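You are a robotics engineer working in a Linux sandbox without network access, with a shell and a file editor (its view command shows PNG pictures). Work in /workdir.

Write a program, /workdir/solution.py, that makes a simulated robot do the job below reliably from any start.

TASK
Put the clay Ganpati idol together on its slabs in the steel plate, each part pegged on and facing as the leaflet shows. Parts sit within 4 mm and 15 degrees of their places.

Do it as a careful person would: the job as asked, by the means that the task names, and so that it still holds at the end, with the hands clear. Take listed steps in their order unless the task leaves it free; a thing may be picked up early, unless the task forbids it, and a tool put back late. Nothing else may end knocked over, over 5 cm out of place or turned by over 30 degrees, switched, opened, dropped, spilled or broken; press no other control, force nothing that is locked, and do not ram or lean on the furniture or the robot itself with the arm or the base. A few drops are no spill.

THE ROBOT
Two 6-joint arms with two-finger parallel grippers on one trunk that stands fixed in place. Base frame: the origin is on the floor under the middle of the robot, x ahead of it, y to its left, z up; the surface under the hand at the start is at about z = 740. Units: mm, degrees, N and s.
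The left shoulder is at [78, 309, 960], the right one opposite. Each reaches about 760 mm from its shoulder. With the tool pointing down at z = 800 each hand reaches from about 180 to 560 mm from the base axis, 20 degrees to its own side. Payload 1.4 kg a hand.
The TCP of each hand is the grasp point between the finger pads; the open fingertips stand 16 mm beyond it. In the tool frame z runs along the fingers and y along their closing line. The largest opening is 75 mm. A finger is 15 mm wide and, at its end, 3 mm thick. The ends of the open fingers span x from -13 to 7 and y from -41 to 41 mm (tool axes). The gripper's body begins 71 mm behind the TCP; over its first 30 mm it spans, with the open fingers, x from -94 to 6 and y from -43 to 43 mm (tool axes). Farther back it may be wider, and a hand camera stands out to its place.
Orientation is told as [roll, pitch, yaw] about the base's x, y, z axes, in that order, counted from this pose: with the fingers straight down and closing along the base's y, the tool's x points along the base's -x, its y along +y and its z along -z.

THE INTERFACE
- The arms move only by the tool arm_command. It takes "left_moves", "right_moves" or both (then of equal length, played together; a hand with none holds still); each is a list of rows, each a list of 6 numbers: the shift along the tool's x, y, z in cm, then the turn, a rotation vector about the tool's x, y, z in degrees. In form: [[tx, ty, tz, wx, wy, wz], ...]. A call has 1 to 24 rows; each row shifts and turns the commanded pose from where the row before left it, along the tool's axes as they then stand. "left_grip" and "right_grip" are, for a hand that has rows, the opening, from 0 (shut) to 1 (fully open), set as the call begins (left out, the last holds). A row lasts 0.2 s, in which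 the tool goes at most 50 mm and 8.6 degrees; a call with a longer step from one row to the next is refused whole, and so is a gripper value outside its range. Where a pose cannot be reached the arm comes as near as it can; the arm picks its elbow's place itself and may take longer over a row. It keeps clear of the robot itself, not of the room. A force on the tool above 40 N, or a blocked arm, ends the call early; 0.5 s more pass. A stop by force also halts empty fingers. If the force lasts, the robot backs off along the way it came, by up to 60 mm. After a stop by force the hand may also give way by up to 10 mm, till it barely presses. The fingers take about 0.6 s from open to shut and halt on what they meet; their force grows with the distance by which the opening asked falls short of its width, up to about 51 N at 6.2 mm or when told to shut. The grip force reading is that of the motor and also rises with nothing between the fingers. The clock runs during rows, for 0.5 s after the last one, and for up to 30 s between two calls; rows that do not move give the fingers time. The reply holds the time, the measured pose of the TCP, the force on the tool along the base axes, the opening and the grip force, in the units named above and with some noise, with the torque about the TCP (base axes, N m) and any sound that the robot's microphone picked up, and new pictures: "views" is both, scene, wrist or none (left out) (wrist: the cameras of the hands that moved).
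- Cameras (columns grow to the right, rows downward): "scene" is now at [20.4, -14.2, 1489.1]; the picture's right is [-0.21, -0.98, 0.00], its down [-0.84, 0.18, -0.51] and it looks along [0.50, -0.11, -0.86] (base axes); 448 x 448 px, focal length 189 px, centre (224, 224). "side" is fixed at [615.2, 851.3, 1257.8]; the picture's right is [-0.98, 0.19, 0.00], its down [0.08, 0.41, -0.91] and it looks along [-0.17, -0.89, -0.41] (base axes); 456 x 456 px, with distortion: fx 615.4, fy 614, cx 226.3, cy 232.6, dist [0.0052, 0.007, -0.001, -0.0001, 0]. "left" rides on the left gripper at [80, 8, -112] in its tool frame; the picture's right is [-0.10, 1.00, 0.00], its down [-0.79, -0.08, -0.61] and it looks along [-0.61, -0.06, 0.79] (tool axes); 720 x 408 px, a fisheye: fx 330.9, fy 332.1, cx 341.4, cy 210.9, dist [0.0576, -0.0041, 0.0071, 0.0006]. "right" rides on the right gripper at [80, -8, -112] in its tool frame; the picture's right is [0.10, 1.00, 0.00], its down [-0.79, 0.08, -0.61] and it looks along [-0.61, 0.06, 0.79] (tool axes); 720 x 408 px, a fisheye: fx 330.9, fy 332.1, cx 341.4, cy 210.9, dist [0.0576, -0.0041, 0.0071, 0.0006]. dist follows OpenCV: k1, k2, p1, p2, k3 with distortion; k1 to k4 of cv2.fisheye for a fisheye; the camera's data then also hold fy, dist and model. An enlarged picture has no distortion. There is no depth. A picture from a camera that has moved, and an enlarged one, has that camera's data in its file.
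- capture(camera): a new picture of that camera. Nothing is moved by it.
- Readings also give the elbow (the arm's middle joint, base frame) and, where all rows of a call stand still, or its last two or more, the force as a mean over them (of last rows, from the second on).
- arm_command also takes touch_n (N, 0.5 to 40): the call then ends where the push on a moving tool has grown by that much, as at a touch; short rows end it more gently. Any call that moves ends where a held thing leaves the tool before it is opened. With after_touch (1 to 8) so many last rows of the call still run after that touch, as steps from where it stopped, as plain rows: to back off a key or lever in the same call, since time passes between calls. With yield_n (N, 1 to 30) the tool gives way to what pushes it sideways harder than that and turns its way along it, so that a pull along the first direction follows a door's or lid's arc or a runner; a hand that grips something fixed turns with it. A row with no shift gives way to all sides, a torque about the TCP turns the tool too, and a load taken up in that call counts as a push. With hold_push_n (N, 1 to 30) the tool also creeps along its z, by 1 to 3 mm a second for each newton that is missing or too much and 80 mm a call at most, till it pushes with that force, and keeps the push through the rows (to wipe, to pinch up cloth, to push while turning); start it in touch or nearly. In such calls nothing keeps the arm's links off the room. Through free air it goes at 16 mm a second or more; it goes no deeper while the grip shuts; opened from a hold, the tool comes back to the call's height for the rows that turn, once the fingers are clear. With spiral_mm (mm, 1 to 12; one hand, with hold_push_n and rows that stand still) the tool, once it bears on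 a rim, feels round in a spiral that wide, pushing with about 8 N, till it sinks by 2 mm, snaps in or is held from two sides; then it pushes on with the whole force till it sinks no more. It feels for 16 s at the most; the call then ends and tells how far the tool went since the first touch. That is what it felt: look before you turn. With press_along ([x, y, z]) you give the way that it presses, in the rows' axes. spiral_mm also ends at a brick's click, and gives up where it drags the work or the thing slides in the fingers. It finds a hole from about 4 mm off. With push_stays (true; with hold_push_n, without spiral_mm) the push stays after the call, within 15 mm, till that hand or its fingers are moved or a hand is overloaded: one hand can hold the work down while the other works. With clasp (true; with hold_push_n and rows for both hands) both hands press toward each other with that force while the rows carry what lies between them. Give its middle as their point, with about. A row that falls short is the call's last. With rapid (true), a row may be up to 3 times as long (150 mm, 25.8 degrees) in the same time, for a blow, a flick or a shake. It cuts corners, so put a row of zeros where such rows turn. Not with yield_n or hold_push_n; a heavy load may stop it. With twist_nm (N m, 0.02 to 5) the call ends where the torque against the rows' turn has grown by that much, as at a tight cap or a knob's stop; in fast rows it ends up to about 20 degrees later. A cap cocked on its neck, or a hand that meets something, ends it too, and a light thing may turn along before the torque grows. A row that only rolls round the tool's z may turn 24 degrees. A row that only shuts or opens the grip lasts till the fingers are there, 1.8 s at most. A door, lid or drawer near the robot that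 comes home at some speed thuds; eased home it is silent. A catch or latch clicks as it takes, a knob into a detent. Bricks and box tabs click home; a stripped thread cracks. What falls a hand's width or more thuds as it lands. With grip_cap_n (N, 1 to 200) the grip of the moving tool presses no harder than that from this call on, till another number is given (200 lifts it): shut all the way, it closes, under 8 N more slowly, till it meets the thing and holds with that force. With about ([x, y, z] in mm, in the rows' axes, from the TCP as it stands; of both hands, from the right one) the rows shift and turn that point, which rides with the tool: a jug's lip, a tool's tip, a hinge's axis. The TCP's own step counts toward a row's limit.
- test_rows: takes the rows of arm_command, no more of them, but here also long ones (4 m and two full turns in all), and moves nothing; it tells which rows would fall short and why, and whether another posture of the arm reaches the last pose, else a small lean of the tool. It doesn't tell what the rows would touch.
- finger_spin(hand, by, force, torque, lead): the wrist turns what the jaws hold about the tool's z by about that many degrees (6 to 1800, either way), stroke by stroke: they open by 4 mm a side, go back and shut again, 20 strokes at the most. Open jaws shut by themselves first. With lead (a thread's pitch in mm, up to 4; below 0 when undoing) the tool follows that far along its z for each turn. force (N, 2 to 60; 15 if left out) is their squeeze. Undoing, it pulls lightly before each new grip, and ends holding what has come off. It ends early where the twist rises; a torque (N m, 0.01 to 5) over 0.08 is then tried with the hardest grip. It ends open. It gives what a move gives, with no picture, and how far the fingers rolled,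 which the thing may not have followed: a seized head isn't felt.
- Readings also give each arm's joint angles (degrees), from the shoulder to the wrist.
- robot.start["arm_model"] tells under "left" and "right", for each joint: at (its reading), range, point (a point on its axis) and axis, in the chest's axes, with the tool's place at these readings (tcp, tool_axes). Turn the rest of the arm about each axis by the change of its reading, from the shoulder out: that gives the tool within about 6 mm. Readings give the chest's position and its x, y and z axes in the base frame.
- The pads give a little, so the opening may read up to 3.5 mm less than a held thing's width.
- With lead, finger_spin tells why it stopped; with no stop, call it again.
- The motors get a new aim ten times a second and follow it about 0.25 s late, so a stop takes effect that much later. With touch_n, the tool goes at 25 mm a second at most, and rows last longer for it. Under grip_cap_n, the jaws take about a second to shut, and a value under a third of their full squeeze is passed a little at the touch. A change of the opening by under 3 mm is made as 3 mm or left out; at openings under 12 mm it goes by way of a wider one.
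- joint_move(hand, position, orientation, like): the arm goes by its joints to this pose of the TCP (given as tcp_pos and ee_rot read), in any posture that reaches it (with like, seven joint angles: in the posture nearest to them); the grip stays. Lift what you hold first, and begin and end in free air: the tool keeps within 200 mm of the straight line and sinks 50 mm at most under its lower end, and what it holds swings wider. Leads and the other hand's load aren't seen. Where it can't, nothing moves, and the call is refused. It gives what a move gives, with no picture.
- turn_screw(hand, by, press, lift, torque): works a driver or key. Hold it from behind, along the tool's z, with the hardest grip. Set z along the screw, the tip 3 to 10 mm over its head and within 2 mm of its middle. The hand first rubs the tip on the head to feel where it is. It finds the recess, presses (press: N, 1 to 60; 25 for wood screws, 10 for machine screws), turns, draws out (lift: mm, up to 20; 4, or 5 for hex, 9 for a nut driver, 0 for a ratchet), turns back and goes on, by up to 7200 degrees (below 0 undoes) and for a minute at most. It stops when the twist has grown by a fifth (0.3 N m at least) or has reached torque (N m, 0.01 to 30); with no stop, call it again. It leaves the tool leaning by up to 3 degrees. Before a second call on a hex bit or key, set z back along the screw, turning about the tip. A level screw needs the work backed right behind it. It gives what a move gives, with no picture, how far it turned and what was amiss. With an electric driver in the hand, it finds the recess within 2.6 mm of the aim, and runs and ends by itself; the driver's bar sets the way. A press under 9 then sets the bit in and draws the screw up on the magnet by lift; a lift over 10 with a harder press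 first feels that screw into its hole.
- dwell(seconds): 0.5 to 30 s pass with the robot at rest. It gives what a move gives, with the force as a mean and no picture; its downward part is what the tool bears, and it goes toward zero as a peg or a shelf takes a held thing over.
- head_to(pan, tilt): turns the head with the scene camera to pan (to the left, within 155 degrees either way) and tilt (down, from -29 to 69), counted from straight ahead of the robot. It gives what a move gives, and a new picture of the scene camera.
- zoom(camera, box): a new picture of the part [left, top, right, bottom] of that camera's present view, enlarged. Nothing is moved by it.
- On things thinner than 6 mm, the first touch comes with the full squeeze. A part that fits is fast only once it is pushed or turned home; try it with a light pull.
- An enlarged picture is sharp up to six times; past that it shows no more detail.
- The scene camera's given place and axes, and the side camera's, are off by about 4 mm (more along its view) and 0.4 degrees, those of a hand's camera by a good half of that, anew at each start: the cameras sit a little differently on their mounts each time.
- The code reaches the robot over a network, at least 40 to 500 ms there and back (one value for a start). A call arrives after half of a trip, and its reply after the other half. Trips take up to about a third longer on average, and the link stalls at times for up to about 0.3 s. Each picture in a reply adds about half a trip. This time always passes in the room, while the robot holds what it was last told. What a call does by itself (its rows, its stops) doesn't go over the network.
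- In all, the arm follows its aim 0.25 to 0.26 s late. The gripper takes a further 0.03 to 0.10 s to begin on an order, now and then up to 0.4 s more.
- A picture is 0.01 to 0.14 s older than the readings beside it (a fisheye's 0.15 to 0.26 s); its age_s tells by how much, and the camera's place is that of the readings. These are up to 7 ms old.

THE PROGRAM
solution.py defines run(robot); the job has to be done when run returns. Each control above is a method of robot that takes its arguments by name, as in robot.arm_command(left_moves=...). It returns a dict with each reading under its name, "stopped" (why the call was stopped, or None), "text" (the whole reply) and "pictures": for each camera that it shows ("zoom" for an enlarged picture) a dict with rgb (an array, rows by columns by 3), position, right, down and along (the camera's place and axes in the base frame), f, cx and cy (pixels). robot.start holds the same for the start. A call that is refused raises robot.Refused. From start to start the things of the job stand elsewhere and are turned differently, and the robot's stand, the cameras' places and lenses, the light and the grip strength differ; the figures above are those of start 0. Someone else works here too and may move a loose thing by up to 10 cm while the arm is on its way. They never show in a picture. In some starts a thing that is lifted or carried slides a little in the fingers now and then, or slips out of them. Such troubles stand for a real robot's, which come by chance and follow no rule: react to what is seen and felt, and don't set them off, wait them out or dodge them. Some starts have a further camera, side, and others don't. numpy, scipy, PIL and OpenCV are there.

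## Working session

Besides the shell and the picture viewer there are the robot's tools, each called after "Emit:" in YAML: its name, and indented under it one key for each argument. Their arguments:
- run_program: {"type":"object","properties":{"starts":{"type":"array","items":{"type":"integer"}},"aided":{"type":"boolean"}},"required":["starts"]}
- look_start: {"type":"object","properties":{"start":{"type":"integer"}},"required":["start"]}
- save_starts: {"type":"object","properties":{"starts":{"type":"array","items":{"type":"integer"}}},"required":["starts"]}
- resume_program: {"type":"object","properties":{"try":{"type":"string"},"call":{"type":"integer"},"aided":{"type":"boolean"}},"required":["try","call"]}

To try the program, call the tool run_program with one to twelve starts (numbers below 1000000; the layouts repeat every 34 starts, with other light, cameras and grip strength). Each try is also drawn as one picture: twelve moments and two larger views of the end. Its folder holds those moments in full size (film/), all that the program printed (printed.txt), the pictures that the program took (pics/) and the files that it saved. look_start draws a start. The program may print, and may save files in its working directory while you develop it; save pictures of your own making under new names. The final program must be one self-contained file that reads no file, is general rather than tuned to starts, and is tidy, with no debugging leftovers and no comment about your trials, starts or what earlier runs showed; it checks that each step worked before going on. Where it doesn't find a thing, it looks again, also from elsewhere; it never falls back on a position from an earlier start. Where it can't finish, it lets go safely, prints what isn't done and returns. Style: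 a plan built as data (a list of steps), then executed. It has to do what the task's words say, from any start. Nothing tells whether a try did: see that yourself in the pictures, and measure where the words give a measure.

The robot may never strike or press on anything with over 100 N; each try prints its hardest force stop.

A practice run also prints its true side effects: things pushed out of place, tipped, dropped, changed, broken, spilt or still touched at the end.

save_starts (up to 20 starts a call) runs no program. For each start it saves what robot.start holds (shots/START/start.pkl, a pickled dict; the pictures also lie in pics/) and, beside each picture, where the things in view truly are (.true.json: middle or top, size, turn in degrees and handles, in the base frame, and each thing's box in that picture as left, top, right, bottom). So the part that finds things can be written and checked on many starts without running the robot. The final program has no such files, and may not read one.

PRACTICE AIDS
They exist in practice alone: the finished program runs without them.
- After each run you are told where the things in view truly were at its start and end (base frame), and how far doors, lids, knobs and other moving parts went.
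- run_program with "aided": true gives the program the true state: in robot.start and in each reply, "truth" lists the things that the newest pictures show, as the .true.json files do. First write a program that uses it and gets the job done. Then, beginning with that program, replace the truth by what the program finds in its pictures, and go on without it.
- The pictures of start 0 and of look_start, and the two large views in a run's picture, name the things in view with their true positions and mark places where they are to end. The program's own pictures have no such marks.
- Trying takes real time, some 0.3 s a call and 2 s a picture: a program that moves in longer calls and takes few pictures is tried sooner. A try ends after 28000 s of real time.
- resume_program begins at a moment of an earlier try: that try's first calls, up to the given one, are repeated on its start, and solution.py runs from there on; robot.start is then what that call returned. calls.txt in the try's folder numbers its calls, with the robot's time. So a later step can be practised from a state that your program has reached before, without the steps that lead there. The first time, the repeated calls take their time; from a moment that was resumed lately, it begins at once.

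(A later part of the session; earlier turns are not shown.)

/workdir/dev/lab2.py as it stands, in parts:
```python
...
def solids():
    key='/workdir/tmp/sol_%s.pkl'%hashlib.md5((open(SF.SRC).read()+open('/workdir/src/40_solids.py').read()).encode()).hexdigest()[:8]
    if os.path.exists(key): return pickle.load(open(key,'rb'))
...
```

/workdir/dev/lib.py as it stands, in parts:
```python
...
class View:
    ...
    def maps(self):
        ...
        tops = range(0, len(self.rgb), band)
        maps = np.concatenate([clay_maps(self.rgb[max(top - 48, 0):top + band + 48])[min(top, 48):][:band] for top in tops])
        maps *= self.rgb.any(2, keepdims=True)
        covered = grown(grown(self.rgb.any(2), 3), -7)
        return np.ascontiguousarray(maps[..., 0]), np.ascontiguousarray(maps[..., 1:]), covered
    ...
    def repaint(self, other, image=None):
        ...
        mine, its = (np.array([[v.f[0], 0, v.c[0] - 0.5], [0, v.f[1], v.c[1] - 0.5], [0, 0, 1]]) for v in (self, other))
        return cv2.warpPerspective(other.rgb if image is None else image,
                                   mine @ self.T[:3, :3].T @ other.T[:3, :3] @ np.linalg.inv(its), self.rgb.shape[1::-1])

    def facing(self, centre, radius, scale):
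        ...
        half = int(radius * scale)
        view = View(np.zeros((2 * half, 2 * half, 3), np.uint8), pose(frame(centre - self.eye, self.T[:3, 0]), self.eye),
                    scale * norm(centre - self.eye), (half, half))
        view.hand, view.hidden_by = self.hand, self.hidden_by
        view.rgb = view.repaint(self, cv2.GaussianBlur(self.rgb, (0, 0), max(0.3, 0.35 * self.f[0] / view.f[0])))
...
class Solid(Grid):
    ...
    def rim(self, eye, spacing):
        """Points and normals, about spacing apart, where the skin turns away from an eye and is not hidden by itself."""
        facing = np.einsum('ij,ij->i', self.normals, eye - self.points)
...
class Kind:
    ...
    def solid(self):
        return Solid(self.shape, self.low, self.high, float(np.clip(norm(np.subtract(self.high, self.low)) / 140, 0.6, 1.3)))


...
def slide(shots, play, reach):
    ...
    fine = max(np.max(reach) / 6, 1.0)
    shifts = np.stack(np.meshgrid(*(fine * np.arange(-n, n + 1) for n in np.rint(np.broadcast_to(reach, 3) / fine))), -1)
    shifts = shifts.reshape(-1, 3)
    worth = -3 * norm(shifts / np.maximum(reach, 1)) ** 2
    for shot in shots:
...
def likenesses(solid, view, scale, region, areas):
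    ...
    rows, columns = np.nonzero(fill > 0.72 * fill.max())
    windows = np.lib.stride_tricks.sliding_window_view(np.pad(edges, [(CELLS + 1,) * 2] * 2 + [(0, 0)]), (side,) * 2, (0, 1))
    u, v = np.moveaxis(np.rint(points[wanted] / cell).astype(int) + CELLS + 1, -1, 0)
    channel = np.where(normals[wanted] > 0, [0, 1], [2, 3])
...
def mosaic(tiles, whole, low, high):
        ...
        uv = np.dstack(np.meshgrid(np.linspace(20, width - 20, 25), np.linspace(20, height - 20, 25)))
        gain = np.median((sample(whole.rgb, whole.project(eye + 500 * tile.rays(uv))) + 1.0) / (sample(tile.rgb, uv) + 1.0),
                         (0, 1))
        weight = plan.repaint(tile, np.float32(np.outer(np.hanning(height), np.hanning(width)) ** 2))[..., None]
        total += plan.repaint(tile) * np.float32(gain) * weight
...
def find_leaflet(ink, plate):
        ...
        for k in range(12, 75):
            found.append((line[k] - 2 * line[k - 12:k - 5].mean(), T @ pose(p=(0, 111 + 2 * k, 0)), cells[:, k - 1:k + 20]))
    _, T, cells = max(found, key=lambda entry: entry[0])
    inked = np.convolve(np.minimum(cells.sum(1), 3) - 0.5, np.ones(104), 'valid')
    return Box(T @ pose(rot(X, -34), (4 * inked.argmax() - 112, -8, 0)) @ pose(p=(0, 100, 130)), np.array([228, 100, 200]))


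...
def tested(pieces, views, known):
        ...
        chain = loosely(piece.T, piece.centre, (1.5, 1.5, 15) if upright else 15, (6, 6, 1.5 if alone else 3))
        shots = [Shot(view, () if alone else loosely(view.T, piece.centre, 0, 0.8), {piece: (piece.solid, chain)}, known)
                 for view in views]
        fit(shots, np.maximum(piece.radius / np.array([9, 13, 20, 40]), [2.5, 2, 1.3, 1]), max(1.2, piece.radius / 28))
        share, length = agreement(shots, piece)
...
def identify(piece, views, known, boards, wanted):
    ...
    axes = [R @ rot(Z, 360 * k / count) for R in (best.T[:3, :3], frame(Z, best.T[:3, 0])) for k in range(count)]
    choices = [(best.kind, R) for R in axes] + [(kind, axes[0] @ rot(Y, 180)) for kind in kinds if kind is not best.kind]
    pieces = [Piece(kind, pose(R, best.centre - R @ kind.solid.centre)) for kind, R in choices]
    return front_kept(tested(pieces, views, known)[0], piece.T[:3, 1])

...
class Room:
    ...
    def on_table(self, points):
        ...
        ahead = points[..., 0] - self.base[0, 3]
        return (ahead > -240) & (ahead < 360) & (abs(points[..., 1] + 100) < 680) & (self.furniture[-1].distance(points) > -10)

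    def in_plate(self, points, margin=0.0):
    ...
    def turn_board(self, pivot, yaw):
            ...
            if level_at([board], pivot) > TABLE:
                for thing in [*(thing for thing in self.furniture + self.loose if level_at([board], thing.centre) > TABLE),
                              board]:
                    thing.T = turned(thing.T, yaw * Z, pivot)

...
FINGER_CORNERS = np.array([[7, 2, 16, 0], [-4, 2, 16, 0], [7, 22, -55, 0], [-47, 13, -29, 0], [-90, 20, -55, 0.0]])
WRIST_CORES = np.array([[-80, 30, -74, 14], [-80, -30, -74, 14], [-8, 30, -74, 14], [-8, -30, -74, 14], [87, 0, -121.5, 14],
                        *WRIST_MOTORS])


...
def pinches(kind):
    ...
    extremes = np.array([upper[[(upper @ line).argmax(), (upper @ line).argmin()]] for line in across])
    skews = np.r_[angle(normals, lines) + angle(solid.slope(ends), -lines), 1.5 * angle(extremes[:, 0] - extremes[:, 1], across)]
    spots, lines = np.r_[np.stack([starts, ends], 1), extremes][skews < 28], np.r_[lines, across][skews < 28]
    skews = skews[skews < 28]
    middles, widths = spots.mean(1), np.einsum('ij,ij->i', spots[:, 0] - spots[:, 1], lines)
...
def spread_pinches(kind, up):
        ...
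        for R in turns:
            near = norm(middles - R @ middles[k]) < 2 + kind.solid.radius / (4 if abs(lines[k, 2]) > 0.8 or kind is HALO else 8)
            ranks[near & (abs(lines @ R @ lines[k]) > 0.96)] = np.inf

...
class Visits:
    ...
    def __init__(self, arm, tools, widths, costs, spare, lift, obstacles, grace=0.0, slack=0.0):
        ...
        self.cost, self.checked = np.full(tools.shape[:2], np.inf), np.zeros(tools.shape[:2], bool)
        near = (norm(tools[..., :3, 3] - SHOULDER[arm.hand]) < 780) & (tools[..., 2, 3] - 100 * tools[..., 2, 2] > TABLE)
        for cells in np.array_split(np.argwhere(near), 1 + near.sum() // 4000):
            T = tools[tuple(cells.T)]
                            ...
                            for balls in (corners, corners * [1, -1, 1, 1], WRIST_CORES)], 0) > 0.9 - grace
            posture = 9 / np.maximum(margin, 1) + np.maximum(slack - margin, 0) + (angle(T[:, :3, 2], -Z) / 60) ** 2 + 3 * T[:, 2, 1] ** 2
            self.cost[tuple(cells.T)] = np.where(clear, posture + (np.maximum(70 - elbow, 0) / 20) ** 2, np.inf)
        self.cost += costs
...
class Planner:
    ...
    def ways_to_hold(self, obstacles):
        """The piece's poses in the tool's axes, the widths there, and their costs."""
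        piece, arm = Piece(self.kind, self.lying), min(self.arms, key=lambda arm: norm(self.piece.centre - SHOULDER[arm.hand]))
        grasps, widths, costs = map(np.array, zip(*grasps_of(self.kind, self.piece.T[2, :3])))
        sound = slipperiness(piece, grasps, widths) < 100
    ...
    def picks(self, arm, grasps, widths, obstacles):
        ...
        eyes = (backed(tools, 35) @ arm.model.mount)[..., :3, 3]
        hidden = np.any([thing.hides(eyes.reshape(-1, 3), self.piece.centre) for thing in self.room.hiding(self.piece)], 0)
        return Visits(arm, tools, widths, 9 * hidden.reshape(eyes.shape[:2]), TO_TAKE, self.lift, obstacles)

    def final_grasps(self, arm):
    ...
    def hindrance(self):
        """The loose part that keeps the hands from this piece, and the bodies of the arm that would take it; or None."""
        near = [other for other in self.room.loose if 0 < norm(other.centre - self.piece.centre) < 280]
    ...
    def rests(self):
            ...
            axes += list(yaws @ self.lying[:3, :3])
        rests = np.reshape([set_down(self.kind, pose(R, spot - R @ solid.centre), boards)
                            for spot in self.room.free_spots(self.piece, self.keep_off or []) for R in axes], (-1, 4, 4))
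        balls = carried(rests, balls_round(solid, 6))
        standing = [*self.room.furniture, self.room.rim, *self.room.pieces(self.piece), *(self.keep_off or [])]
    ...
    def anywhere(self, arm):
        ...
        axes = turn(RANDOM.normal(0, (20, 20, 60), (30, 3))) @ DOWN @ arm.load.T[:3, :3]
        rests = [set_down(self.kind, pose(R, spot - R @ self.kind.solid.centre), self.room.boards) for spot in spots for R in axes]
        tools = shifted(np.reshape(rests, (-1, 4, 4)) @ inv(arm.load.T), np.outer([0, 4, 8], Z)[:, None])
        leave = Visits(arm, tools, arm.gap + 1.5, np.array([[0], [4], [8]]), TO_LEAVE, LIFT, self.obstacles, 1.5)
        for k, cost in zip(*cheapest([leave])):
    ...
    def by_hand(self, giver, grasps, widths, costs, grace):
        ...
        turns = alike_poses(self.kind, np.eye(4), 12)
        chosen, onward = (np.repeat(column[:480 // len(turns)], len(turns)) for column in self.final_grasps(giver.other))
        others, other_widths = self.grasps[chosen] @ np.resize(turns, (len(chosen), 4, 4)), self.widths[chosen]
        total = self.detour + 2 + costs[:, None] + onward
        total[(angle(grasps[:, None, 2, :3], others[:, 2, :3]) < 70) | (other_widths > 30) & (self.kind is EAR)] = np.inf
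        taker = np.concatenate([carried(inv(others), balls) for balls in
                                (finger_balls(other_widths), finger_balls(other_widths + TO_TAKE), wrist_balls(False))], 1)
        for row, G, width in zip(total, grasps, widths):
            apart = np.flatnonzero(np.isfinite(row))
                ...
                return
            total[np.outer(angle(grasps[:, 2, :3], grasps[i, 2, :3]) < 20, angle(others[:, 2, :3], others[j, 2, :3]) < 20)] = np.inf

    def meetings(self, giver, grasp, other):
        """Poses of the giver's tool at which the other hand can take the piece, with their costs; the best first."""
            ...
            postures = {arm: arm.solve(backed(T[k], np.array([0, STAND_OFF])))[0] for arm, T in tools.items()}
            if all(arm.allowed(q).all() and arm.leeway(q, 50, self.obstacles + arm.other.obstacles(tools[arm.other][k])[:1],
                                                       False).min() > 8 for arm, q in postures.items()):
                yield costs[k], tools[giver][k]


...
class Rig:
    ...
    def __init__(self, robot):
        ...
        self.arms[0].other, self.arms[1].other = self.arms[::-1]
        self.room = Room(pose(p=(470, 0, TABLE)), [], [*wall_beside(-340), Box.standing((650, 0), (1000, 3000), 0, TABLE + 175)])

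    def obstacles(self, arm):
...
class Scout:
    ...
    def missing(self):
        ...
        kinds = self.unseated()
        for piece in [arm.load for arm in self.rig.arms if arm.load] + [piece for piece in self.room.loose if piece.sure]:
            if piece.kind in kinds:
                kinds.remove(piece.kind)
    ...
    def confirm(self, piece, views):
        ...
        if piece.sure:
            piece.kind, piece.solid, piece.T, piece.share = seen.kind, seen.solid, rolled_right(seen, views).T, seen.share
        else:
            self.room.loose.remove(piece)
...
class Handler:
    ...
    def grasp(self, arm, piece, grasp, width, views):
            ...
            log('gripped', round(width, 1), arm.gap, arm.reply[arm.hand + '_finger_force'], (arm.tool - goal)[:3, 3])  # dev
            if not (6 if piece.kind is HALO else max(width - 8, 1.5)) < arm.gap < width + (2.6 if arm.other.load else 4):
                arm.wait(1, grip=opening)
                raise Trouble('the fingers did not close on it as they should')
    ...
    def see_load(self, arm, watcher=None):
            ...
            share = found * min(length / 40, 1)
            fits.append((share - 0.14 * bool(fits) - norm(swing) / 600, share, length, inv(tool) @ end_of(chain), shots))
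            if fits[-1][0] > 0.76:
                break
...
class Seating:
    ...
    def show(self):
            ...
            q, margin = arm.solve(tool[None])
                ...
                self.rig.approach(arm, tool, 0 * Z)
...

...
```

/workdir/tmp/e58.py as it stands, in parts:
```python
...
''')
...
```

```bash
cd /workdir && rm -rf tmp/src_prewrap && cp -r src tmp/src_prewrap && cd tmp && cat > e60.py <<'E'
from ed import *
sub('30_camera',"""        maps = np.concatenate([clay_maps(self.rgb[max(top - 48, 0):top + band + 48])[min(top, 48):][:band] for top in tops])
""","""        maps = np.concatenate([clay_maps(self.rgb[max(top - 48, 0):top + band + 48])[min(top, 48):][:band]
                               for top in tops])
""")
sub('30_camera',"""        return cv2.warpPerspective(other.rgb if image is None else image,
                                   mine @ self.T[:3, :3].T @ other.T[:3, :3] @ np.linalg.inv(its), self.rgb.shape[1::-1])
""","""        warp = mine @ self.T[:3, :3].T @ other.T[:3, :3] @ np.linalg.inv(its)
        return cv2.warpPerspective(other.rgb if image is None else image, warp, self.rgb.shape[1::-1])
""")
sub('30_camera',"""        view = View(np.zeros((2 * half, 2 * half, 3), np.uint8), pose(frame(centre - self.eye, self.T[:3, 0]), self.eye),
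                    scale * norm(centre - self.eye), (half, half))
""","""        T = pose(frame(centre - self.eye, self.T[:3, 0]), self.eye)
        view = View(np.zeros((2 * half, 2 * half, 3), np.uint8), T, scale * norm(centre - self.eye), (half, half))
""")
sub('40_solids',"where the skin turns away from an eye and is not hidden by itself.","where the skin turns away from an eye and is in its sight.")
sub('43_parts',"""        return Solid(self.shape, self.low, self.high, float(np.clip(norm(np.subtract(self.high, self.low)) / 140, 0.6, 1.3)))
""","""        cell = float(np.clip(norm(np.subtract(self.high, self.low)) / 140, 0.6, 1.3))
        return Solid(self.shape, self.low, self.high, cell)
""")
sub('46_fit',"""    shifts = np.stack(np.meshgrid(*(fine * np.arange(-n, n + 1) for n in np.rint(np.broadcast_to(reach, 3) / fine))), -1)
    shifts = shifts.reshape(-1, 3)
""","""    counts = np.rint(np.broadcast_to(reach, 3) / fine)
    shifts = np.stack(np.meshgrid(*(fine * np.arange(-n, n + 1) for n in counts)), -1).reshape(-1, 3)
""")
sub('46_fit',"""    windows = np.lib.stride_tricks.sliding_window_view(np.pad(edges, [(CELLS + 1,) * 2] * 2 + [(0, 0)]), (side,) * 2, (0, 1))
""","""    padded = np.pad(edges, [(CELLS + 1,) * 2] * 2 + [(0, 0)])
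    windows = np.lib.stride_tricks.sliding_window_view(padded, (side,) * 2, (0, 1))
""")
sub('48_survey',"""        gain = np.median((sample(whole.rgb, whole.project(eye + 500 * tile.rays(uv))) + 1.0) / (sample(tile.rgb, uv) + 1.0),
                         (0, 1))
""","""        in_whole = sample(whole.rgb, whole.project(eye + 500 * tile.rays(uv)))
        gain = np.median((in_whole + 1.0) / (sample(tile.rgb, uv) + 1.0), (0, 1))
""")
sub('48_survey',"""            found.append((line[k] - 2 * line[k - 12:k - 5].mean(), T @ pose(p=(0, 111 + 2 * k, 0)), cells[:, k - 1:k + 20]))
""","""            contrast = line[k] - 2 * line[k - 12:k - 5].mean()
            found.append((contrast, T @ pose(p=(0, 111 + 2 * k, 0)), cells[:, k - 1:k + 20]))
""")
sub('48_survey',"""    return Box(T @ pose(rot(X, -34), (4 * inked.argmax() - 112, -8, 0)) @ pose(p=(0, 100, 130)), np.array([228, 100, 200]))
""","""    foot = T @ pose(rot(X, -34), (4 * inked.argmax() - 112, -8, 0))
    return Box(foot @ pose(p=(0, 100, 130)), np.array([228, 100, 200]))
""")
sub('49_recognise',"""        shots = [Shot(view, () if alone else loosely(view.T, piece.centre, 0, 0.8), {piece: (piece.solid, chain)}, known)
                 for view in views]
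""","""        shots = [Shot(view, () if alone else loosely(view.T, piece.centre, 0, 0.8),
                      {piece: (piece.solid, chain)}, known) for view in views]
""")
sub('49_recognise',"""    choices = [(best.kind, R) for R in axes] + [(kind, axes[0] @ rot(Y, 180)) for kind in kinds if kind is not best.kind]
""","""    choices = [(best.kind, R) for R in axes]
    choices += [(kind, axes[0] @ rot(Y, 180)) for kind in kinds if kind is not best.kind]
""")
sub('52_room',"""        return (ahead > -240) & (ahead < 360) & (abs(points[..., 1] + 100) < 680) & (self.furniture[-1].distance(points) > -10)
""","""        within = (ahead > -240) & (ahead < 360) & (abs(points[..., 1] + 100) < 680)
        return within & (self.furniture[-1].distance(points) > -10)
""")
sub('52_room',"""                for thing in [*(thing for thing in self.furniture + self.loose if level_at([board], thing.centre) > TABLE),
                              board]:
""","""                on_it = [thing for thing in self.furniture + self.loose if level_at([board], thing.centre) > TABLE]
                for thing in [*on_it, board]:
""")
sub('54_grasps',"""WRIST_CORES = np.array([[-80, 30, -74, 14], [-80, -30, -74, 14], [-8, 30, -74, 14], [-8, -30, -74, 14], [87, 0, -121.5, 14],
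                        *WRIST_MOTORS])
""","""WRIST_CORES = np.array([[-80, 30, -74, 14], [-80, -30, -74, 14], [-8, 30, -74, 14], [-8, -30, -74, 14],
                        [87, 0, -121.5, 14], *WRIST_MOTORS])
""")
sub('54_grasps',"""    skews = np.r_[angle(normals, lines) + angle(solid.slope(ends), -lines), 1.5 * angle(extremes[:, 0] - extremes[:, 1], across)]
""","""    skews = np.r_[angle(normals, lines) + angle(solid.slope(ends), -lines),
                  1.5 * angle(extremes[:, 0] - extremes[:, 1], across)]
""")
sub('54_grasps',"""            near = norm(middles - R @ middles[k]) < 2 + kind.solid.radius / (4 if abs(lines[k, 2]) > 0.8 or kind is HALO else 8)
""","""            spacing = 2 + kind.solid.radius / (4 if abs(lines[k, 2]) > 0.8 or kind is HALO else 8)
            near = norm(middles - R @ middles[k]) < spacing
""")
sub('54_grasps',"""        near = (norm(tools[..., :3, 3] - SHOULDER[arm.hand]) < 780) & (tools[..., 2, 3] - 100 * tools[..., 2, 2] > TABLE)
""","""        near = norm(tools[..., :3, 3] - SHOULDER[arm.hand]) < 780
        near &= tools[..., 2, 3] - 100 * tools[..., 2, 2] > TABLE
""")
sub('54_grasps',"""            posture = 9 / np.maximum(margin, 1) + np.maximum(slack - margin, 0) + (angle(T[:, :3, 2], -Z) / 60) ** 2 + 3 * T[:, 2, 1] ** 2
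""","""            posture = (9 / np.maximum(margin, 1) + np.maximum(slack - margin, 0)
                       + (angle(T[:, :3, 2], -Z) / 60) ** 2 + 3 * T[:, 2, 1] ** 2)
""")
sub('62_routes',"""        piece, arm = Piece(self.kind, self.lying), min(self.arms, key=lambda arm: norm(self.piece.centre - SHOULDER[arm.hand]))
""","""        piece = Piece(self.kind, self.lying)
        arm = min(self.arms, key=lambda arm: norm(self.piece.centre - SHOULDER[arm.hand]))
""")
sub('62_routes',"""        hidden = np.any([thing.hides(eyes.reshape(-1, 3), self.piece.centre) for thing in self.room.hiding(self.piece)], 0)
""","""        hidden = np.any([thing.hides(eyes.reshape(-1, 3), self.piece.centre)
                         for thing in self.room.hiding(self.piece)], 0)
""")
sub('62_routes',"The loose part that keeps the hands from this piece, and the bodies of the arm that would take it; or None.","The loose part that keeps the hands from this piece, and the bodies of the arm that would take it.")
sub('62_routes',"""        rests = np.reshape([set_down(self.kind, pose(R, spot - R @ solid.centre), boards)
                            for spot in self.room.free_spots(self.piece, self.keep_off or []) for R in axes], (-1, 4, 4))
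""","""        spots = self.room.free_spots(self.piece, self.keep_off or [])
        rests = np.reshape([set_down(self.kind, pose(R, spot - R @ solid.centre), boards)
                            for spot in spots for R in axes], (-1, 4, 4))
""")
sub('62_routes',"""        rests = [set_down(self.kind, pose(R, spot - R @ self.kind.solid.centre), self.room.boards) for spot in spots for R in axes]
""","""        rests = [set_down(self.kind, pose(R, spot - R @ self.kind.solid.centre), self.room.boards)
                 for spot in spots for R in axes]
""")
sub('62_routes',"""        chosen, onward = (np.repeat(column[:480 // len(turns)], len(turns)) for column in self.final_grasps(giver.other))
""","""        chosen, onward = (np.repeat(column[:480 // len(turns)], len(turns))
                          for column in self.final_grasps(giver.other))
""")
sub('62_routes',"""        total[(angle(grasps[:, None, 2, :3], others[:, 2, :3]) < 70) | (other_widths > 30) & (self.kind is EAR)] = np.inf
        taker = np.concatenate([carried(inv(others), balls) for balls in
                                (finger_balls(other_widths), finger_balls(other_widths + TO_TAKE), wrist_balls(False))], 1)
""","""        alongside = angle(grasps[:, None, 2, :3], others[:, 2, :3]) < 70
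        total[alongside | (other_widths > 30) & (self.kind is EAR)] = np.inf
        hand = finger_balls(other_widths), finger_balls(other_widths + TO_TAKE), wrist_balls(False)
        taker = np.concatenate([carried(inv(others), balls) for balls in hand], 1)
""")
sub('62_routes',"""            total[np.outer(angle(grasps[:, 2, :3], grasps[i, 2, :3]) < 20, angle(others[:, 2, :3], others[j, 2, :3]) < 20)] = np.inf
""","""            total[np.outer(angle(grasps[:, 2, :3], grasps[i, 2, :3]) < 20,
                           angle(others[:, 2, :3], others[j, 2, :3]) < 20)] = np.inf
""")
sub('62_routes',"""            if all(arm.allowed(q).all() and arm.leeway(q, 50, self.obstacles + arm.other.obstacles(tools[arm.other][k])[:1],
                                                       False).min() > 8 for arm, q in postures.items()):
""","""            if all(arm.allowed(q).all()
                   and arm.leeway(q, 50, self.obstacles + arm.other.obstacles(tools[arm.other][k])[:1], False).min() > 8
                   for arm, q in postures.items()):
""")
sub('70_moving',"""        self.room = Room(pose(p=(470, 0, TABLE)), [], [*wall_beside(-340), Box.standing((650, 0), (1000, 3000), 0, TABLE + 175)])
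""","""        unknown = Box.standing((650, 0), (1000, 3000), 0, TABLE + 175)
        self.room = Room(pose(p=(470, 0, TABLE)), [], [*wall_beside(-340), unknown])
""")
sub('72_looking',"""        for piece in [arm.load for arm in self.rig.arms if arm.load] + [piece for piece in self.room.loose if piece.sure]:
""","""        held = [arm.load for arm in self.rig.arms if arm.load]
        for piece in held + [piece for piece in self.room.loose if piece.sure]:
""")
sub('72_looking',"""            piece.kind, piece.solid, piece.T, piece.share = seen.kind, seen.solid, rolled_right(seen, views).T, seen.share
""","""            piece.kind, piece.solid = seen.kind, seen.solid
            piece.T, piece.share = rolled_right(seen, views).T, seen.share
""")
sub('74_handling',"""            if not (6 if piece.kind is HALO else max(width - 8, 1.5)) < arm.gap < width + (2.6 if arm.other.load else 4):
""","""            least = 6 if piece.kind is HALO else max(width - 8, 1.5)
            if not least < arm.gap < width + (2.6 if arm.other.load else 4):
""")
sub('74_handling',"""            fits.append((share - 0.14 * bool(fits) - norm(swing) / 600, share, length, inv(tool) @ end_of(chain), shots))
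""","""            worth = share - 0.14 * bool(fits) - norm(swing) / 600
            fits.append((worth, share, length, inv(tool) @ end_of(chain), shots))
""")
sub('75_seating',"""            if margin[0] > 3 and arm.allowed(q)[0] and arm.leeway(q, OPEN, self.room.obstacles(), True, arm.load)[0] > 6:
""","""            if (margin[0] > 3 and arm.allowed(q)[0]
                    and arm.leeway(q, OPEN, self.room.obstacles(), True, arm.load)[0] > 6):
""")
sub('75_seating',"""                pushes.append(share < 0.45 or (apply(inv(self.room.base), self.foot) - foot) @ self.step.kind.way_in > 2.6)
""","""                shift = apply(inv(self.room.base), self.foot) - foot
                pushes.append(share < 0.45 or shift @ self.step.kind.way_in > 2.6)
""")
sub('75_seating',"""        way, stride, give = (down, 6, 8) if self.misfit()[0] > length + 7 else (-down, 3, 9 + 6 * (self.step.kind is HALO))
""","""        above = self.misfit()[0] > length + 7
        way, stride, give = (down, 6, 8) if above else (-down, 3, 9 + 6 * (self.step.kind is HALO))
""")
sub('76_job',"""            planner = Planner(self.rig.arms, self.room, its_step, piece, self.tried[its_step.name], keep_off=hindrance[1])
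""","""            tried = self.tried[its_step.name]
            planner = Planner(self.rig.arms, self.room, its_step, piece, tried, keep_off=hindrance[1])
""")
E
python e60.py && cd .. && grep -nv "# dev$" src/[0-8]*.py | awk -F: '{l=$0; sub(/^[^:]*:[0-9]*:/,"",l); if (length(l)>120) print}'; diff -U6 tmp/src_prewrap src | grep -v "^diff\|^---" | cut -c1-130 | head -420
```

```text
+++ src/30_camera.py	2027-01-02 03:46:08.699164016 +0000
@@ -20,13 +20,14 @@
         return self.T[:3, 3]
 
     def maps(self):
         band = 16 * max(10, 16000 // self.rgb.shape[1])
         tops = range(0, len(self.rgb), band)
-        maps = np.concatenate([clay_maps(self.rgb[max(top - 48, 0):top + band + 48])[min(top, 48):][:band] for top in tops])
+        maps = np.concatenate([clay_maps(self.rgb[max(top - 48, 0):top + band + 48])[min(top, 48):][:band]
+                               for top in tops])
         maps *= self.rgb.any(2, keepdims=True)
         covered = grown(grown(self.rgb.any(2), 3), -7)
         return np.ascontiguousarray(maps[..., 0]), np.ascontiguousarray(maps[..., 1:]), covered
 
     @property
     def clay(self):
@@ -75,17 +76,17 @@
         inside[inside] = self.maps[2][tuple(uv[inside].astype(int).T[::-1])]
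         return inside
 
     def repaint(self, other, image=None):
         """Another view's picture, or a map laid over that, as this camera sees it from the same place."""
         mine, its = (np.array([[v.f[0], 0, v.c[0] - 0.5], [0, v.f[1], v.c[1] - 0.5], [0, 0, 1]]) for v in (self, other))
-        return cv2.warpPerspective(other.rgb if image is None else image,
-                                   mine @ self.T[:3, :3].T @ other.T[:3, :3] @ np.linalg.inv(its), self.rgb.shape[1::-1])
+        warp = mine @ self.T[:3, :3].T @ other.T[:3, :3] @ np.linalg.inv(its)
+        return cv2.warpPerspective(other.rgb if image is None else image, warp, self.rgb.shape[1::-1])
 
     def facing(self, centre, radius, scale):
         """The picture as a camera at the same place would take it that looks straight at a point."""
         half = int(radius * scale)
-        view = View(np.zeros((2 * half, 2 * half, 3), np.uint8), pose(frame(centre - self.eye, self.T[:3, 0]), self.eye),
-                    scale * norm(centre - self.eye), (half, half))
+        T = pose(frame(centre - self.eye, self.T[:3, 0]), self.eye)
+        view = View(np.zeros((2 * half, 2 * half, 3), np.uint8), T, scale * norm(centre - self.eye), (half, half))
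         view.hand, view.hidden_by = self.hand, self.hidden_by
         view.rgb = view.repaint(self, cv2.GaussianBlur(self.rgb, (0, 0), max(0.3, 0.35 * self.f[0] / view.f[0])))
         return view
+++ src/40_solids.py	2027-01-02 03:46:08.699410536 +0000
@@ -114,13 +114,13 @@
             hit[going] = gap < within
             at[going] += np.maximum(np.maximum(gap, norm(cell - inner) * self.step) - within, 2 * self.step)
             going = going[~hit[going] & (at[going] < end[going])]
         return hit
 
     def rim(self, eye, spacing):
-        """Points and normals, about spacing apart, where the skin turns away from an eye and is not hidden by itself."""
+        """Points and normals, about spacing apart, where the skin turns away from an eye and is in its sight."""
         facing = np.einsum('ij,ij->i', self.normals, eye - self.points)
         a, b = self.pairs[:, (facing[self.pairs[0]] > 0) != (facing[self.pairs[1]] > 0)]
         share = (facing[a] / (facing[a] - facing[b]))[:, None]
         points = self.points[a] + share * (self.points[b] - self.points[a])
         normals = self.normals[a] + share * (self.normals[b] - self.normals[a])
         ways, ahead = unit(eye - points), unit(eye - self.centre)
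+++ src/43_parts.py	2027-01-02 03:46:08.699500706 +0000
@@ -9,13 +9,14 @@
     hole: tuple
     alike: int = 1
     way_in: tuple = (0, 0, -1)
 
     def solid(self):
-        return Solid(self.shape, self.low, self.high, float(np.clip(norm(np.subtract(self.high, self.low)) / 140, 0.6, 1.3)))
+        cell = float(np.clip(norm(np.subtract(self.high, self.low)) / 140, 0.6, 1.3))
+        return Solid(self.shape, self.low, self.high, cell)
 
 
 ROUND = 24
 SLABS = Kind(slabs, (-101, -91, 0), (101, 81, 40), (0, 0, 0))
 BOLSTER = Kind(bolster, (-26, -13, -11), (26, 13, 12), (0, 0, -9.7), 2)
 BELLY = Kind(belly, (-28, -28, -28), (28, 28, 28), (0, 0, -27.8), ROUND)
+++ src/46_fit.py	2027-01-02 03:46:08.699674996 +0000
@@ -103,14 +103,14 @@
     return found / max(length, 1), length
 
 
 def slide(shots, play, reach):
     """Tries shifts of a play up to reach (mm along each axis) and keeps the one that suits the pictures best."""
     fine = max(np.max(reach) / 6, 1.0)
-    shifts = np.stack(np.meshgrid(*(fine * np.arange(-n, n + 1) for n in np.rint(np.broadcast_to(reach, 3) / fine))), -1)
-    shifts = shifts.reshape(-1, 3)
+    counts = np.rint(np.broadcast_to(reach, 3) / fine)
+    shifts = np.stack(np.meshgrid(*(fine * np.arange(-n, n + 1) for n in counts)), -1).reshape(-1, 3)
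     worth = -3 * norm(shifts / np.maximum(reach, 1)) ** 2
     for shot in shots:
         shot.trace(3.0)
         blurred = None
         for name in shot.rims:
             moved = [F for link, F in resolve(shot.things[name][1])[1] if link is play]
@@ -165,13 +165,14 @@
     near = cv2.dilate(np.uint8(region), None, iterations=int(2 * scale) + 1)
     edges = cv2.resize(view.edges * near[..., None], size, interpolation=cv2.INTER_AREA)
     edges = np.sqrt(np.minimum(cv2.GaussianBlur(edges, (0, 0), 0.7) * cell * scale * 0.8, 1))
     inside = cv2.resize(np.float32(region), size, interpolation=cv2.INTER_AREA)
     fill = cv2.GaussianBlur(inside, (0, 0), CELLS / 2, borderType=cv2.BORDER_CONSTANT)
     rows, columns = np.nonzero(fill > 0.72 * fill.max())
-    windows = np.lib.stride_tricks.sliding_window_view(np.pad(edges, [(CELLS + 1,) * 2] * 2 + [(0, 0)]), (side,) * 2, (0, 1))
+    padded = np.pad(edges, [(CELLS + 1,) * 2] * 2 + [(0, 0)])
+    windows = np.lib.stride_tricks.sliding_window_view(padded, (side,) * 2, (0, 1))
     u, v = np.moveaxis(np.rint(points[wanted] / cell).astype(int) + CELLS + 1, -1, 0)
     channel = np.where(normals[wanted] > 0, [0, 1], [2, 3])
     probes = sparse.csr_matrix((abs(normals[wanted]).ravel(), (channel * side ** 2 + (v * side + u)[..., None]).ravel(),
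                                 80 * np.arange(len(u) + 1)), (len(u), 4 * side ** 2))
     answers = probes @ np.ascontiguousarray(windows[rows, columns].reshape(len(rows), -1).T) / 40
     best = answers.argmax(1)
+++ src/48_survey.py	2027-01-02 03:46:08.699965236 +0000
@@ -77,14 +77,14 @@
     plan = View(np.zeros((*size, 3), np.uint8), pose(frame(-Z, -Y), eye), scale * (eye[2] - TABLE),
                 scale * (np.array(high) - eye[:2])[::-1])
     total, weights = np.zeros((*size, 3), np.float32), np.full((*size, 1), 1e-6, np.float32)
     for tile in tiles:
         height, width = tile.rgb.shape[:2]
         uv = np.dstack(np.meshgrid(np.linspace(20, width - 20, 25), np.linspace(20, height - 20, 25)))
-        gain = np.median((sample(whole.rgb, whole.project(eye + 500 * tile.rays(uv))) + 1.0) / (sample(tile.rgb, uv) + 1.0),
-                         (0, 1))
+        in_whole = sample(whole.rgb, whole.project(eye + 500 * tile.rays(uv)))
+        gain = np.median((in_whole + 1.0) / (sample(tile.rgb, uv) + 1.0), (0, 1))
         weight = plan.repaint(tile, np.float32(np.outer(np.hanning(height), np.hanning(width)) ** 2))[..., None]
         total += plan.repaint(tile) * np.float32(gain) * weight
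         weights += weight
     total /= weights
     plan.rgb = np.uint8(np.minimum(total * (165 / np.percentile(total[::8, ::8].mean(2), 70)), 255))
     return plan
@@ -152,12 +152,14 @@
     found = []
     for yaw in np.arange(-24, 24, 0.5):
         T = pose(rot(Z, yaw - 90), plate)
         cells = np.histogram2d(*apply(inv(T), ink).T[:2], (np.arange(-320, 324, 4), np.arange(110, 330, 2)))[0] > 0
         line = (cells[:, :-1] | cells[:, 1:]).sum(0)
         for k in range(12, 75):
-            found.append((line[k] - 2 * line[k - 12:k - 5].mean(), T @ pose(p=(0, 111 + 2 * k, 0)), cells[:, k - 1:k + 20]))
+            contrast = line[k] - 2 * line[k - 12:k - 5].mean()
+            found.append((contrast, T @ pose(p=(0, 111 + 2 * k, 0)), cells[:, k - 1:k + 20]))
     _, T, cells = max(found, key=lambda entry: entry[0])
     inked = np.convolve(np.minimum(cells.sum(1), 3) - 0.5, np.ones(104), 'valid')
-    return Box(T @ pose(rot(X, -34), (4 * inked.argmax() - 112, -8, 0)) @ pose(p=(0, 100, 130)), np.array([228, 100, 200]))
+    foot = T @ pose(rot(X, -34), (4 * inked.argmax() - 112, -8, 0))
+    return Box(foot @ pose(p=(0, 100, 130)), np.array([228, 100, 200]))
 
 
+++ src/49_recognise.py	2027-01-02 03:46:08.700127076 +0000
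@@ -56,14 +56,14 @@
     """The pieces fitted to pictures from one side or more, the one that explains them best first."""
     gains = [unexplained(view, known) - 2 * (1 - view.clay) * view.rgb.any(2) for view in views]
     results = []
     for piece in pieces:
         upright, alone = piece.T[2, 2] > 0.999, len(views) == 1
         chain = loosely(piece.T, piece.centre, (1.5, 1.5, 15) if upright else 15, (6, 6, 1.5 if alone else 3))
-        shots = [Shot(view, () if alone else loosely(view.T, piece.centre, 0, 0.8), {piece: (piece.solid, chain)}, known)
-                 for view in views]
+        shots = [Shot(view, () if alone else loosely(view.T, piece.centre, 0, 0.8),
+                      {piece: (piece.solid, chain)}, known) for view in views]
         fit(shots, np.maximum(piece.radius / np.array([9, 13, 20, 40]), [2.5, 2, 1.3, 1]), max(1.2, piece.radius / 28))
         share, length = agreement(shots, piece)
         result = Piece(piece.kind, end_of(chain), share, (share - 1) * length)
         for shot, gain in zip(shots, gains):
             scale = shot.picture.scale(pieces[0].centre)
             result.worth += gain[silhouette(result, shot.view)].sum() / scale ** 2 / 12
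@@ -114,13 +114,14 @@
         region = (unexplained(view, known) > 0.5) & (near > 0)
         if region.sum() > 100:
             pieces += suggestions(view, region, kinds, boards, False)
     best = tested(pieces, views, known)[0]
     count = 1 if piece.kind.alike > 1 else 2 if best.share > 0.87 else 10
     axes = [R @ rot(Z, 360 * k / count) for R in (best.T[:3, :3], frame(Z, best.T[:3, 0])) for k in range(count)]
-    choices = [(best.kind, R) for R in axes] + [(kind, axes[0] @ rot(Y, 180)) for kind in kinds if kind is not best.kind]
+    choices = [(best.kind, R) for R in axes]
+    choices += [(kind, axes[0] @ rot(Y, 180)) for kind in kinds if kind is not best.kind]
     pieces = [Piece(kind, pose(R, best.centre - R @ kind.solid.centre)) for kind, R in choices]
     return front_kept(tested(pieces, views, known)[0], piece.T[:3, 1])
 
 
 def rolled_right(piece, views):
     """A bolster's outline doesn't tell its roll: its hole is where the pictures show a dark spot, or else below."""
+++ src/52_room.py	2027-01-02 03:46:08.700300436 +0000
@@ -136,13 +136,14 @@
                 *(piece if piece.sure or piece.radius > 35 else Balls(np.array([[*piece.centre, piece.radius + 2]]))
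                   for piece in self.pieces(*without))]
 
     def on_table(self, points):
         """Whether a part may lie at points."""
         ahead = points[..., 0] - self.base[0, 3]
-        return (ahead > -240) & (ahead < 360) & (abs(points[..., 1] + 100) < 680) & (self.furniture[-1].distance(points) > -10)
+        within = (ahead > -240) & (ahead < 360) & (abs(points[..., 1] + 100) < 680)
+        return within & (self.furniture[-1].distance(points) > -10)
 
     def in_plate(self, points, margin=0.0):
         return norm((points - self.base[:3, 3])[..., :2]) < 150 + margin
 
     def pegged(self, piece):
         """Whether a loose part may stand on a peg."""
@@ -150,14 +151,14 @@
         return self.in_plate(foot) or any(box.distance(foot) < 12 for box in self.furniture)
 
     def turn_board(self, pivot, yaw):
         """Turns the board under a point about that, with what stands on it."""
         for board in self.boards:
             if level_at([board], pivot) > TABLE:
-                for thing in [*(thing for thing in self.furniture + self.loose if level_at([board], thing.centre) > TABLE),
-                              board]:
+                on_it = [thing for thing in self.furniture + self.loose if level_at([board], thing.centre) > TABLE]
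+                for thing in [*on_it, board]:
                     thing.T = turned(thing.T, yaw * Z, pivot)
 
     def move(self, by):
         for thing in (*self.boards, *self.furniture, *self.pieces()):
             thing.T = by @ thing.T
 
+++ src/54_grasps.py	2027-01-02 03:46:08.700736056 +0000
@@ -3,14 +3,14 @@
 
 STAND_OFF = 50.0
 TO_TAKE, TO_LEAVE = 12.0, 7.0
 PINCH, HALO_DISC = np.array([1.0, 0, 6]), np.array([0, 0.4, 27.6])
 ON_THE_PAD = np.array([[1, 0, 1], [1, 0, 7], [1, 0, 11], [1, 0, 13.5], [5, 0, 12]])
 FINGER_CORNERS = np.array([[7, 2, 16, 0], [-4, 2, 16, 0], [7, 22, -55, 0], [-47, 13, -29, 0], [-90, 20, -55, 0.0]])
-WRIST_CORES = np.array([[-80, 30, -74, 14], [-80, -30, -74, 14], [-8, 30, -74, 14], [-8, -30, -74, 14], [87, 0, -121.5, 14],
-                        *WRIST_MOTORS])
+WRIST_CORES = np.array([[-80, 30, -74, 14], [-80, -30, -74, 14], [-8, 30, -74, 14], [-8, -30, -74, 14],
+                        [87, 0, -121.5, 14], *WRIST_MOTORS])
 
 
 @functools.cache
 def pinches(kind):
     """Pairs of spots on a part's skin that flat pads can squeeze, with the line of each squeeze and its cost."""
     solid = kind.solid
@@ -22,13 +22,14 @@
     ends = starts - 2 * lines
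     for _ in range(24):
         ends += solid.distance(ends)[:, None] * lines
     across = bearing(*np.meshgrid(np.arange(0, 180, 6), np.arange(-75, 76, 15))).reshape(-1, 3)
     upper = starts[starts[:, 2] > starts[:, 2].min() + 5]
     extremes = np.array([upper[[(upper @ line).argmax(), (upper @ line).argmin()]] for line in across])
-    skews = np.r_[angle(normals, lines) + angle(solid.slope(ends), -lines), 1.5 * angle(extremes[:, 0] - extremes[:, 1], across)]
+    skews = np.r_[angle(normals, lines) + angle(solid.slope(ends), -lines),
+                  1.5 * angle(extremes[:, 0] - extremes[:, 1], across)]
     spots, lines = np.r_[np.stack([starts, ends], 1), extremes][skews < 28], np.r_[lines, across][skews < 28]
     skews = skews[skews < 28]
     middles, widths = spots.mean(1), np.einsum('ij,ij->i', spots[:, 0] - spots[:, 1], lines)
     ring = 2.2 * bearing(np.arange(0, 360, 45), 0) @ np.swapaxes(frame(lines, [1, 0.3, 0.2]), 1, 2)
     sharp = solid.distance(spots[:, :, None] + ring[:, None]).max(2)
     lever = abs(np.einsum('ij,ij->i', kind.hole - middles, np.cross(lines, kind.way_in)))
@@ -44,13 +45,14 @@
     turns, middles = rot(Z, np.arange(kind.alike) * 360 / kind.alike), spots.mean(1)
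     ranks = np.where(costs < 10, costs + np.minimum(12 * abs(lines @ np.c_[Z, up]).min(1), 2.5), np.inf)
     while np.isfinite(ranks.min()):
         k = ranks.argmin()
         yield spots[k], lines[k], widths[k], costs[k]
         for R in turns:
-            near = norm(middles - R @ middles[k]) < 2 + kind.solid.radius / (4 if abs(lines[k, 2]) > 0.8 or kind is HALO else 8)
+            spacing = 2 + kind.solid.radius / (4 if abs(lines[k, 2]) > 0.8 or kind is HALO else 8)
+            near = norm(middles - R @ middles[k]) < spacing
             ranks[near & (abs(lines @ R @ lines[k]) > 0.96)] = np.inf
 
 
 def on_the_pad(x, z):
     return (x < 5.5) & (z < 14.5) & (z - x < 18)
 
@@ -125,21 +127,23 @@
     Postures cost more that leave the joints less than slack to make up for a part that turns in the fingers."""
 
     def __init__(self, arm, tools, widths, costs, spare, lift, obstacles, grace=0.0, slack=0.0):
         self.arm, self.tools, self.spare, self.lift, self.obstacles = arm, tools, spare, lift, obstacles
         self.widths, self.grace = np.broadcast_to(widths, tools.shape[:2]), grace
         self.cost, self.checked = np.full(tools.shape[:2], np.inf), np.zeros(tools.shape[:2], bool)
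-        near = (norm(tools[..., :3, 3] - SHOULDER[arm.hand]) < 780) & (tools[..., 2, 3] - 100 * tools[..., 2, 2] > TABLE)
+        near = norm(tools[..., :3, 3] - SHOULDER[arm.hand]) < 780
+        near &= tools[..., 2, 3] - 100 * tools[..., 2, 2] > TABLE
         for cells in np.array_split(np.argwhere(near), 1 + near.sum() // 4000):
             T = tools[tuple(cells.T)]
             q, margin = arm.solve(np.array([T, shifted(T, lift), backed(T, STAND_OFF)]))
             cells, T, elbow, margin = (a[margin.min(0) > 2.5] for a in (cells, T, q[0, :, 2], margin.min(0)))
             corners = FINGER_CORNERS + np.multiply.outer(self.widths[tuple(cells.T)] + spare, [[0, 0.5, 0, 0]])
             clear = np.min([clearance(obstacles, carried(T, balls), 1)
                             for balls in (corners, corners * [1, -1, 1, 1], WRIST_CORES)], 0) > 0.9 - grace
-            posture = 9 / np.maximum(margin, 1) + np.maximum(slack - margin, 0) + (angle(T[:, :3, 2], -Z) / 60) ** 2 + 3 * T[:, 2
+            posture = (9 / np.maximum(margin, 1) + np.maximum(slack - margin, 0)
+                       + (angle(T[:, :3, 2], -Z) / 60) ** 2 + 3 * T[:, 2, 1] ** 2)
             self.cost[tuple(cells.T)] = np.where(clear, posture + (np.maximum(70 - elbow, 0) / 20) ** 2, np.inf)
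         self.cost += costs
 
     def check(self, rows, columns):
         new = ~self.checked[rows, columns] & np.isfinite(self.cost[rows, columns])
         self.checked[rows, columns] = True
+++ src/62_routes.py	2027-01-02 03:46:08.701483286 +0000
@@ -52,25 +52,27 @@
         grasps = np.reshape([squared(self.kind, grasp) for grasp in grasps], (-1, 4, 4))
         return Visits(arm, self.seats @ inv(grasps), widths, self.seat_costs, TO_LEAVE, self.way_out, self.obstacles,
                       grace, slack)
 
     def ways_to_hold(self, obstacles):
         """The piece's poses in the tool's axes, the widths there, and their costs."""
-        piece, arm = Piece(self.kind, self.lying), min(self.arms, key=lambda arm: norm(self.piece.centre - SHOULDER[arm.hand]))
+        piece = Piece(self.kind, self.lying)
+        arm = min(self.arms, key=lambda arm: norm(self.piece.centre - SHOULDER[arm.hand]))
         grasps, widths, costs = map(np.array, zip(*grasps_of(self.kind, self.piece.T[2, :3])))
         sound = slipperiness(piece, grasps, widths) < 100
         found = [*zip(grasps[sound], widths[sound], costs[sound]),
                  *makeshift_grasps(arm, piece, grasps[sound], self.lift, obstacles)]
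         grasps, widths, costs = map(np.array, zip(*found))
         costs = np.where(costs < (70 if self.daring else 30), costs + slipperiness(piece, grasps, widths), np.inf)
         return grasps[costs < 100], widths[costs < 100], costs[costs < 100]
 
     def picks(self, arm, grasps, widths, obstacles):
         tools = alike_poses(self.kind, self.lying)[:, None] @ inv(grasps)
         eyes = (backed(tools, 35) @ arm.model.mount)[..., :3, 3]
-        hidden = np.any([thing.hides(eyes.reshape(-1, 3), self.piece.centre) for thing in self.room.hiding(self.piece)], 0)
+        hidden = np.any([thing.hides(eyes.reshape(-1, 3), self.piece.centre)
+                         for thing in self.room.hiding(self.piece)], 0)
         return Visits(arm, tools, widths, 9 * hidden.reshape(eyes.shape[:2]), TO_TAKE, self.lift, obstacles)
 
     def final_grasps(self, arm):
         if arm not in self.finals:
             self.finals[arm] = varied(self.placings[arm], self.grasps, self.costs, 70)
         return self.finals[arm]
@@ -92,13 +94,13 @@
         if options:
             _, arm, grasp = min(options, key=lambda option: option[0])
             return arm, inv(picks[arm].best(grasp)) @ self.lying, self.widths[grasp]
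         return None
 
     def hindrance(self):
-        """The loose part that keeps the hands from this piece, and the bodies of the arm that would take it; or None."""
+        """The loose part that keeps the hands from this piece, and the bodies of the arm that would take it."""
         near = [other for other in self.room.loose if 0 < norm(other.centre - self.piece.centre) < 280]
         obstacles = self.room.obstacles(self.piece, *near)
         grasps, widths, costs = self.ways_to_hold(obstacles)
         for arm in self.arms:
             picks, options = self.picks(arm, grasps, widths, obstacles), []
             for grasp, cost in zip(*cheapest([picks], 20, costs)):
@@ -136,14 +138,15 @@
     def rests(self):
         """Poses in which the piece can be left at the free spots: upright, or as it lay."""
         solid, boards, yaws = self.kind.solid, self.room.boards, rot(Z, np.arange(0, 360, 30))
         axes = [] if self.kind is TRUNK else list(yaws[:max(12 // self.kind.alike, 1)])
         if self.lying[2, 2] < 0.75 or self.kind is TRUNK:
             axes += list(yaws @ self.lying[:3, :3])
+        spots = self.room.free_spots(self.piece, self.keep_off or [])
         rests = np.reshape([set_down(self.kind, pose(R, spot - R @ solid.centre), boards)
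-                            for spot in self.room.free_spots(self.piece, self.keep_off or []) for R in axes], (-1, 4, 4))
+                            for spot in spots for R in axes], (-1, 4, 4))
         balls = carried(rests, balls_round(solid, 6))
         standing = [*self.room.furniture, self.room.rim, *self.room.pieces(self.piece), *(self.keep_off or [])]
         return rests[(clearance(standing, balls) > 8) & (np.ptp(level_at(boards, balls[..., :3]), axis=1) == 0)]
 
     def by_table(self, arm, grasps, widths, costs, grace):
         """Routes to a rest from which an arm can seat the piece, and at a high cost one to any rest.
@@ -176,49 +179,54 @@
                 yield Route(cost, leave.cost[:, k].argmin() % count, 'rest', leave.best(k))
 
     def anywhere(self, arm):
         """A route to a free spot, on which the piece is left whichever way up suits the hand."""
         spots = self.room.free_spots(self.piece, [])
         axes = turn(RANDOM.normal(0, (20, 20, 60), (30, 3))) @ DOWN @ arm.load.T[:3, :3]
-        rests = [set_down(self.kind, pose(R, spot - R @ self.kind.solid.centre), self.room.boards) for spot in spots for R in axe
+        rests = [set_down(self.kind, pose(R, spot - R @ self.kind.solid.centre), self.room.boards)
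+                 for spot in spots for R in axes]
         tools = shifted(np.reshape(rests, (-1, 4, 4)) @ inv(arm.load.T), np.outer([0, 4, 8], Z)[:, None])
         leave = Visits(arm, tools, arm.gap + 1.5, np.array([[0], [4], [8]]), TO_LEAVE, LIFT, self.obstacles, 1.5)
         for k, cost in zip(*cheapest([leave])):
             return Route(cost, 0, 'rest', leave.best(k))
         raise Trouble('there is no place to leave it')
 
     def by_hand(self, giver, grasps, widths, costs, grace):
         """A route by way of the other hand. An ear is not taken edge to edge, since it would shoot out."""
         turns = alike_poses(self.kind, np.eye(4), 12)
-        chosen, onward = (np.repeat(column[:480 // len(turns)], len(turns)) for column in self.final_grasps(giver.other))
+        chosen, onward = (np.repeat(column[:480 // len(turns)], len(turns))
+                          for column in self.final_grasps(giver.other))
         others, other_widths = self.grasps[chosen] @ np.resize(turns, (len(chosen), 4, 4)), self.widths[chosen]
         total = self.detour + 2 + costs[:, None] + onward
-        total[(angle(grasps[:, None, 2, :3], others[:, 2, :3]) < 70) | (other_widths > 30) & (self.kind is EAR)] = np.inf
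-        taker = np.concatenate([carried(inv(others), balls) for balls in
-                                (finger_balls(other_widths), finger_balls(other_widths + TO_TAKE), wrist_balls(False))], 1)
+        alongside = angle(grasps[:, None, 2, :3], others[:, 2, :3]) < 70
+        total[alongside | (other_widths > 30) & (self.kind is EAR)] = np.inf
+        hand = finger_balls(other_widths), finger_balls(other_widths + TO_TAKE), wrist_balls(False)
+        taker = np.concatenate([carried(inv(others), balls) for balls in hand], 1)
         for row, G, width in zip(total, grasps, widths):
             apart = np.flatnonzero(np.isfinite(row))
             gaps = clearance(hand_bodies(inv(G), width) + hand_bodies(inv(G), width + TO_TAKE)[1:], taker[apart], 10)
             row[apart] += crowding(gaps - 2 + grace)
         for _ in range(12):
             if not np.isfinite(total).any():
                 break
             i, j = np.unravel_index(total.argmin(), total.shape)
             for cost, tool in self.meetings(giver, grasps[i], others[j]):
                 yield Route(total[i, j] + cost, i, 'pass', tool, others[j], other_widths[j])
                 return
-            total[np.outer(angle(grasps[:, 2, :3], grasps[i, 2, :3]) < 20, angle(others[:, 2, :3], others[j, 2, :3]) < 20)] = np.
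+            total[np.outer(angle(grasps[:, 2, :3], grasps[i, 2, :3]) < 20,
+                           angle(others[:, 2, :3], others[j, 2, :3]) < 20)] = np.inf
 
     def meetings(self, giver, grasp, other):
         """Poses of the giver's tool at which the other hand can take the piece, with their costs; the best first."""
         nearest = self.room.base[0, 3] - 140
         places = RANDOM.uniform((nearest, -200, 830), (520, 220, 960), (7000, 3))
         poses = pose(Rotation.random(len(places), RANDOM).as_matrix(), places)
         tools = {giver: poses @ inv(grasp), giver.other: poses @ inv(other)}
         margin = np.min([arm.solve(backed(T, back))[1] for arm, T in tools.items() for back in (0, STAND_OFF)], 0)
         costs = (12 / np.maximum(margin, 1) + self.room.in_plate(places, 20) + (places[:, 2] - 850) / 100
                  + np.maximum(nearest + 60 - places[:, 0], 0) / 50)
         for k in np.argsort(costs + 100 * (margin < 6))[:min((margin >= 6).sum(), 40)]:
             postures = {arm: arm.solve(backed(T[k], np.array([0, STAND_OFF])))[0] for arm, T in tools.items()}
-            if all(arm.allowed(q).all() and arm.leeway(q, 50, self.obstacles + arm.other.obstacles(tools[arm.other][k])[:1],
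-                                                       False).min() > 8 for arm, q in postures.items()):
+            if all(arm.allowed(q).all()
+                   and arm.leeway(q, 50, self.obstacles + arm.other.obstacles(tools[arm.other][k])[:1], False).min() > 8
+                   for arm, q in postures.items()):
                 yield costs[k], tools[giver][k]
+++ src/70_moving.py	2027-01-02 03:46:08.701636446 +0000
@@ -15,13 +15,14 @@
 class Rig:
     """Both arms and their ways through the room. doubt is by how much the room and the hands may yet be off."""
 
     def __init__(self, robot):
         self.robot, self.arms, self.doubt = robot, [Arm(robot, hand) for hand in HANDS], 0
         self.arms[0].other, self.arms[1].other = self.arms[::-1]
-        self.room = Room(pose(p=(470, 0, TABLE)), [], [*wall_beside(-340), Box.standing((650, 0), (1000, 3000), 0, TABLE + 175)])
```

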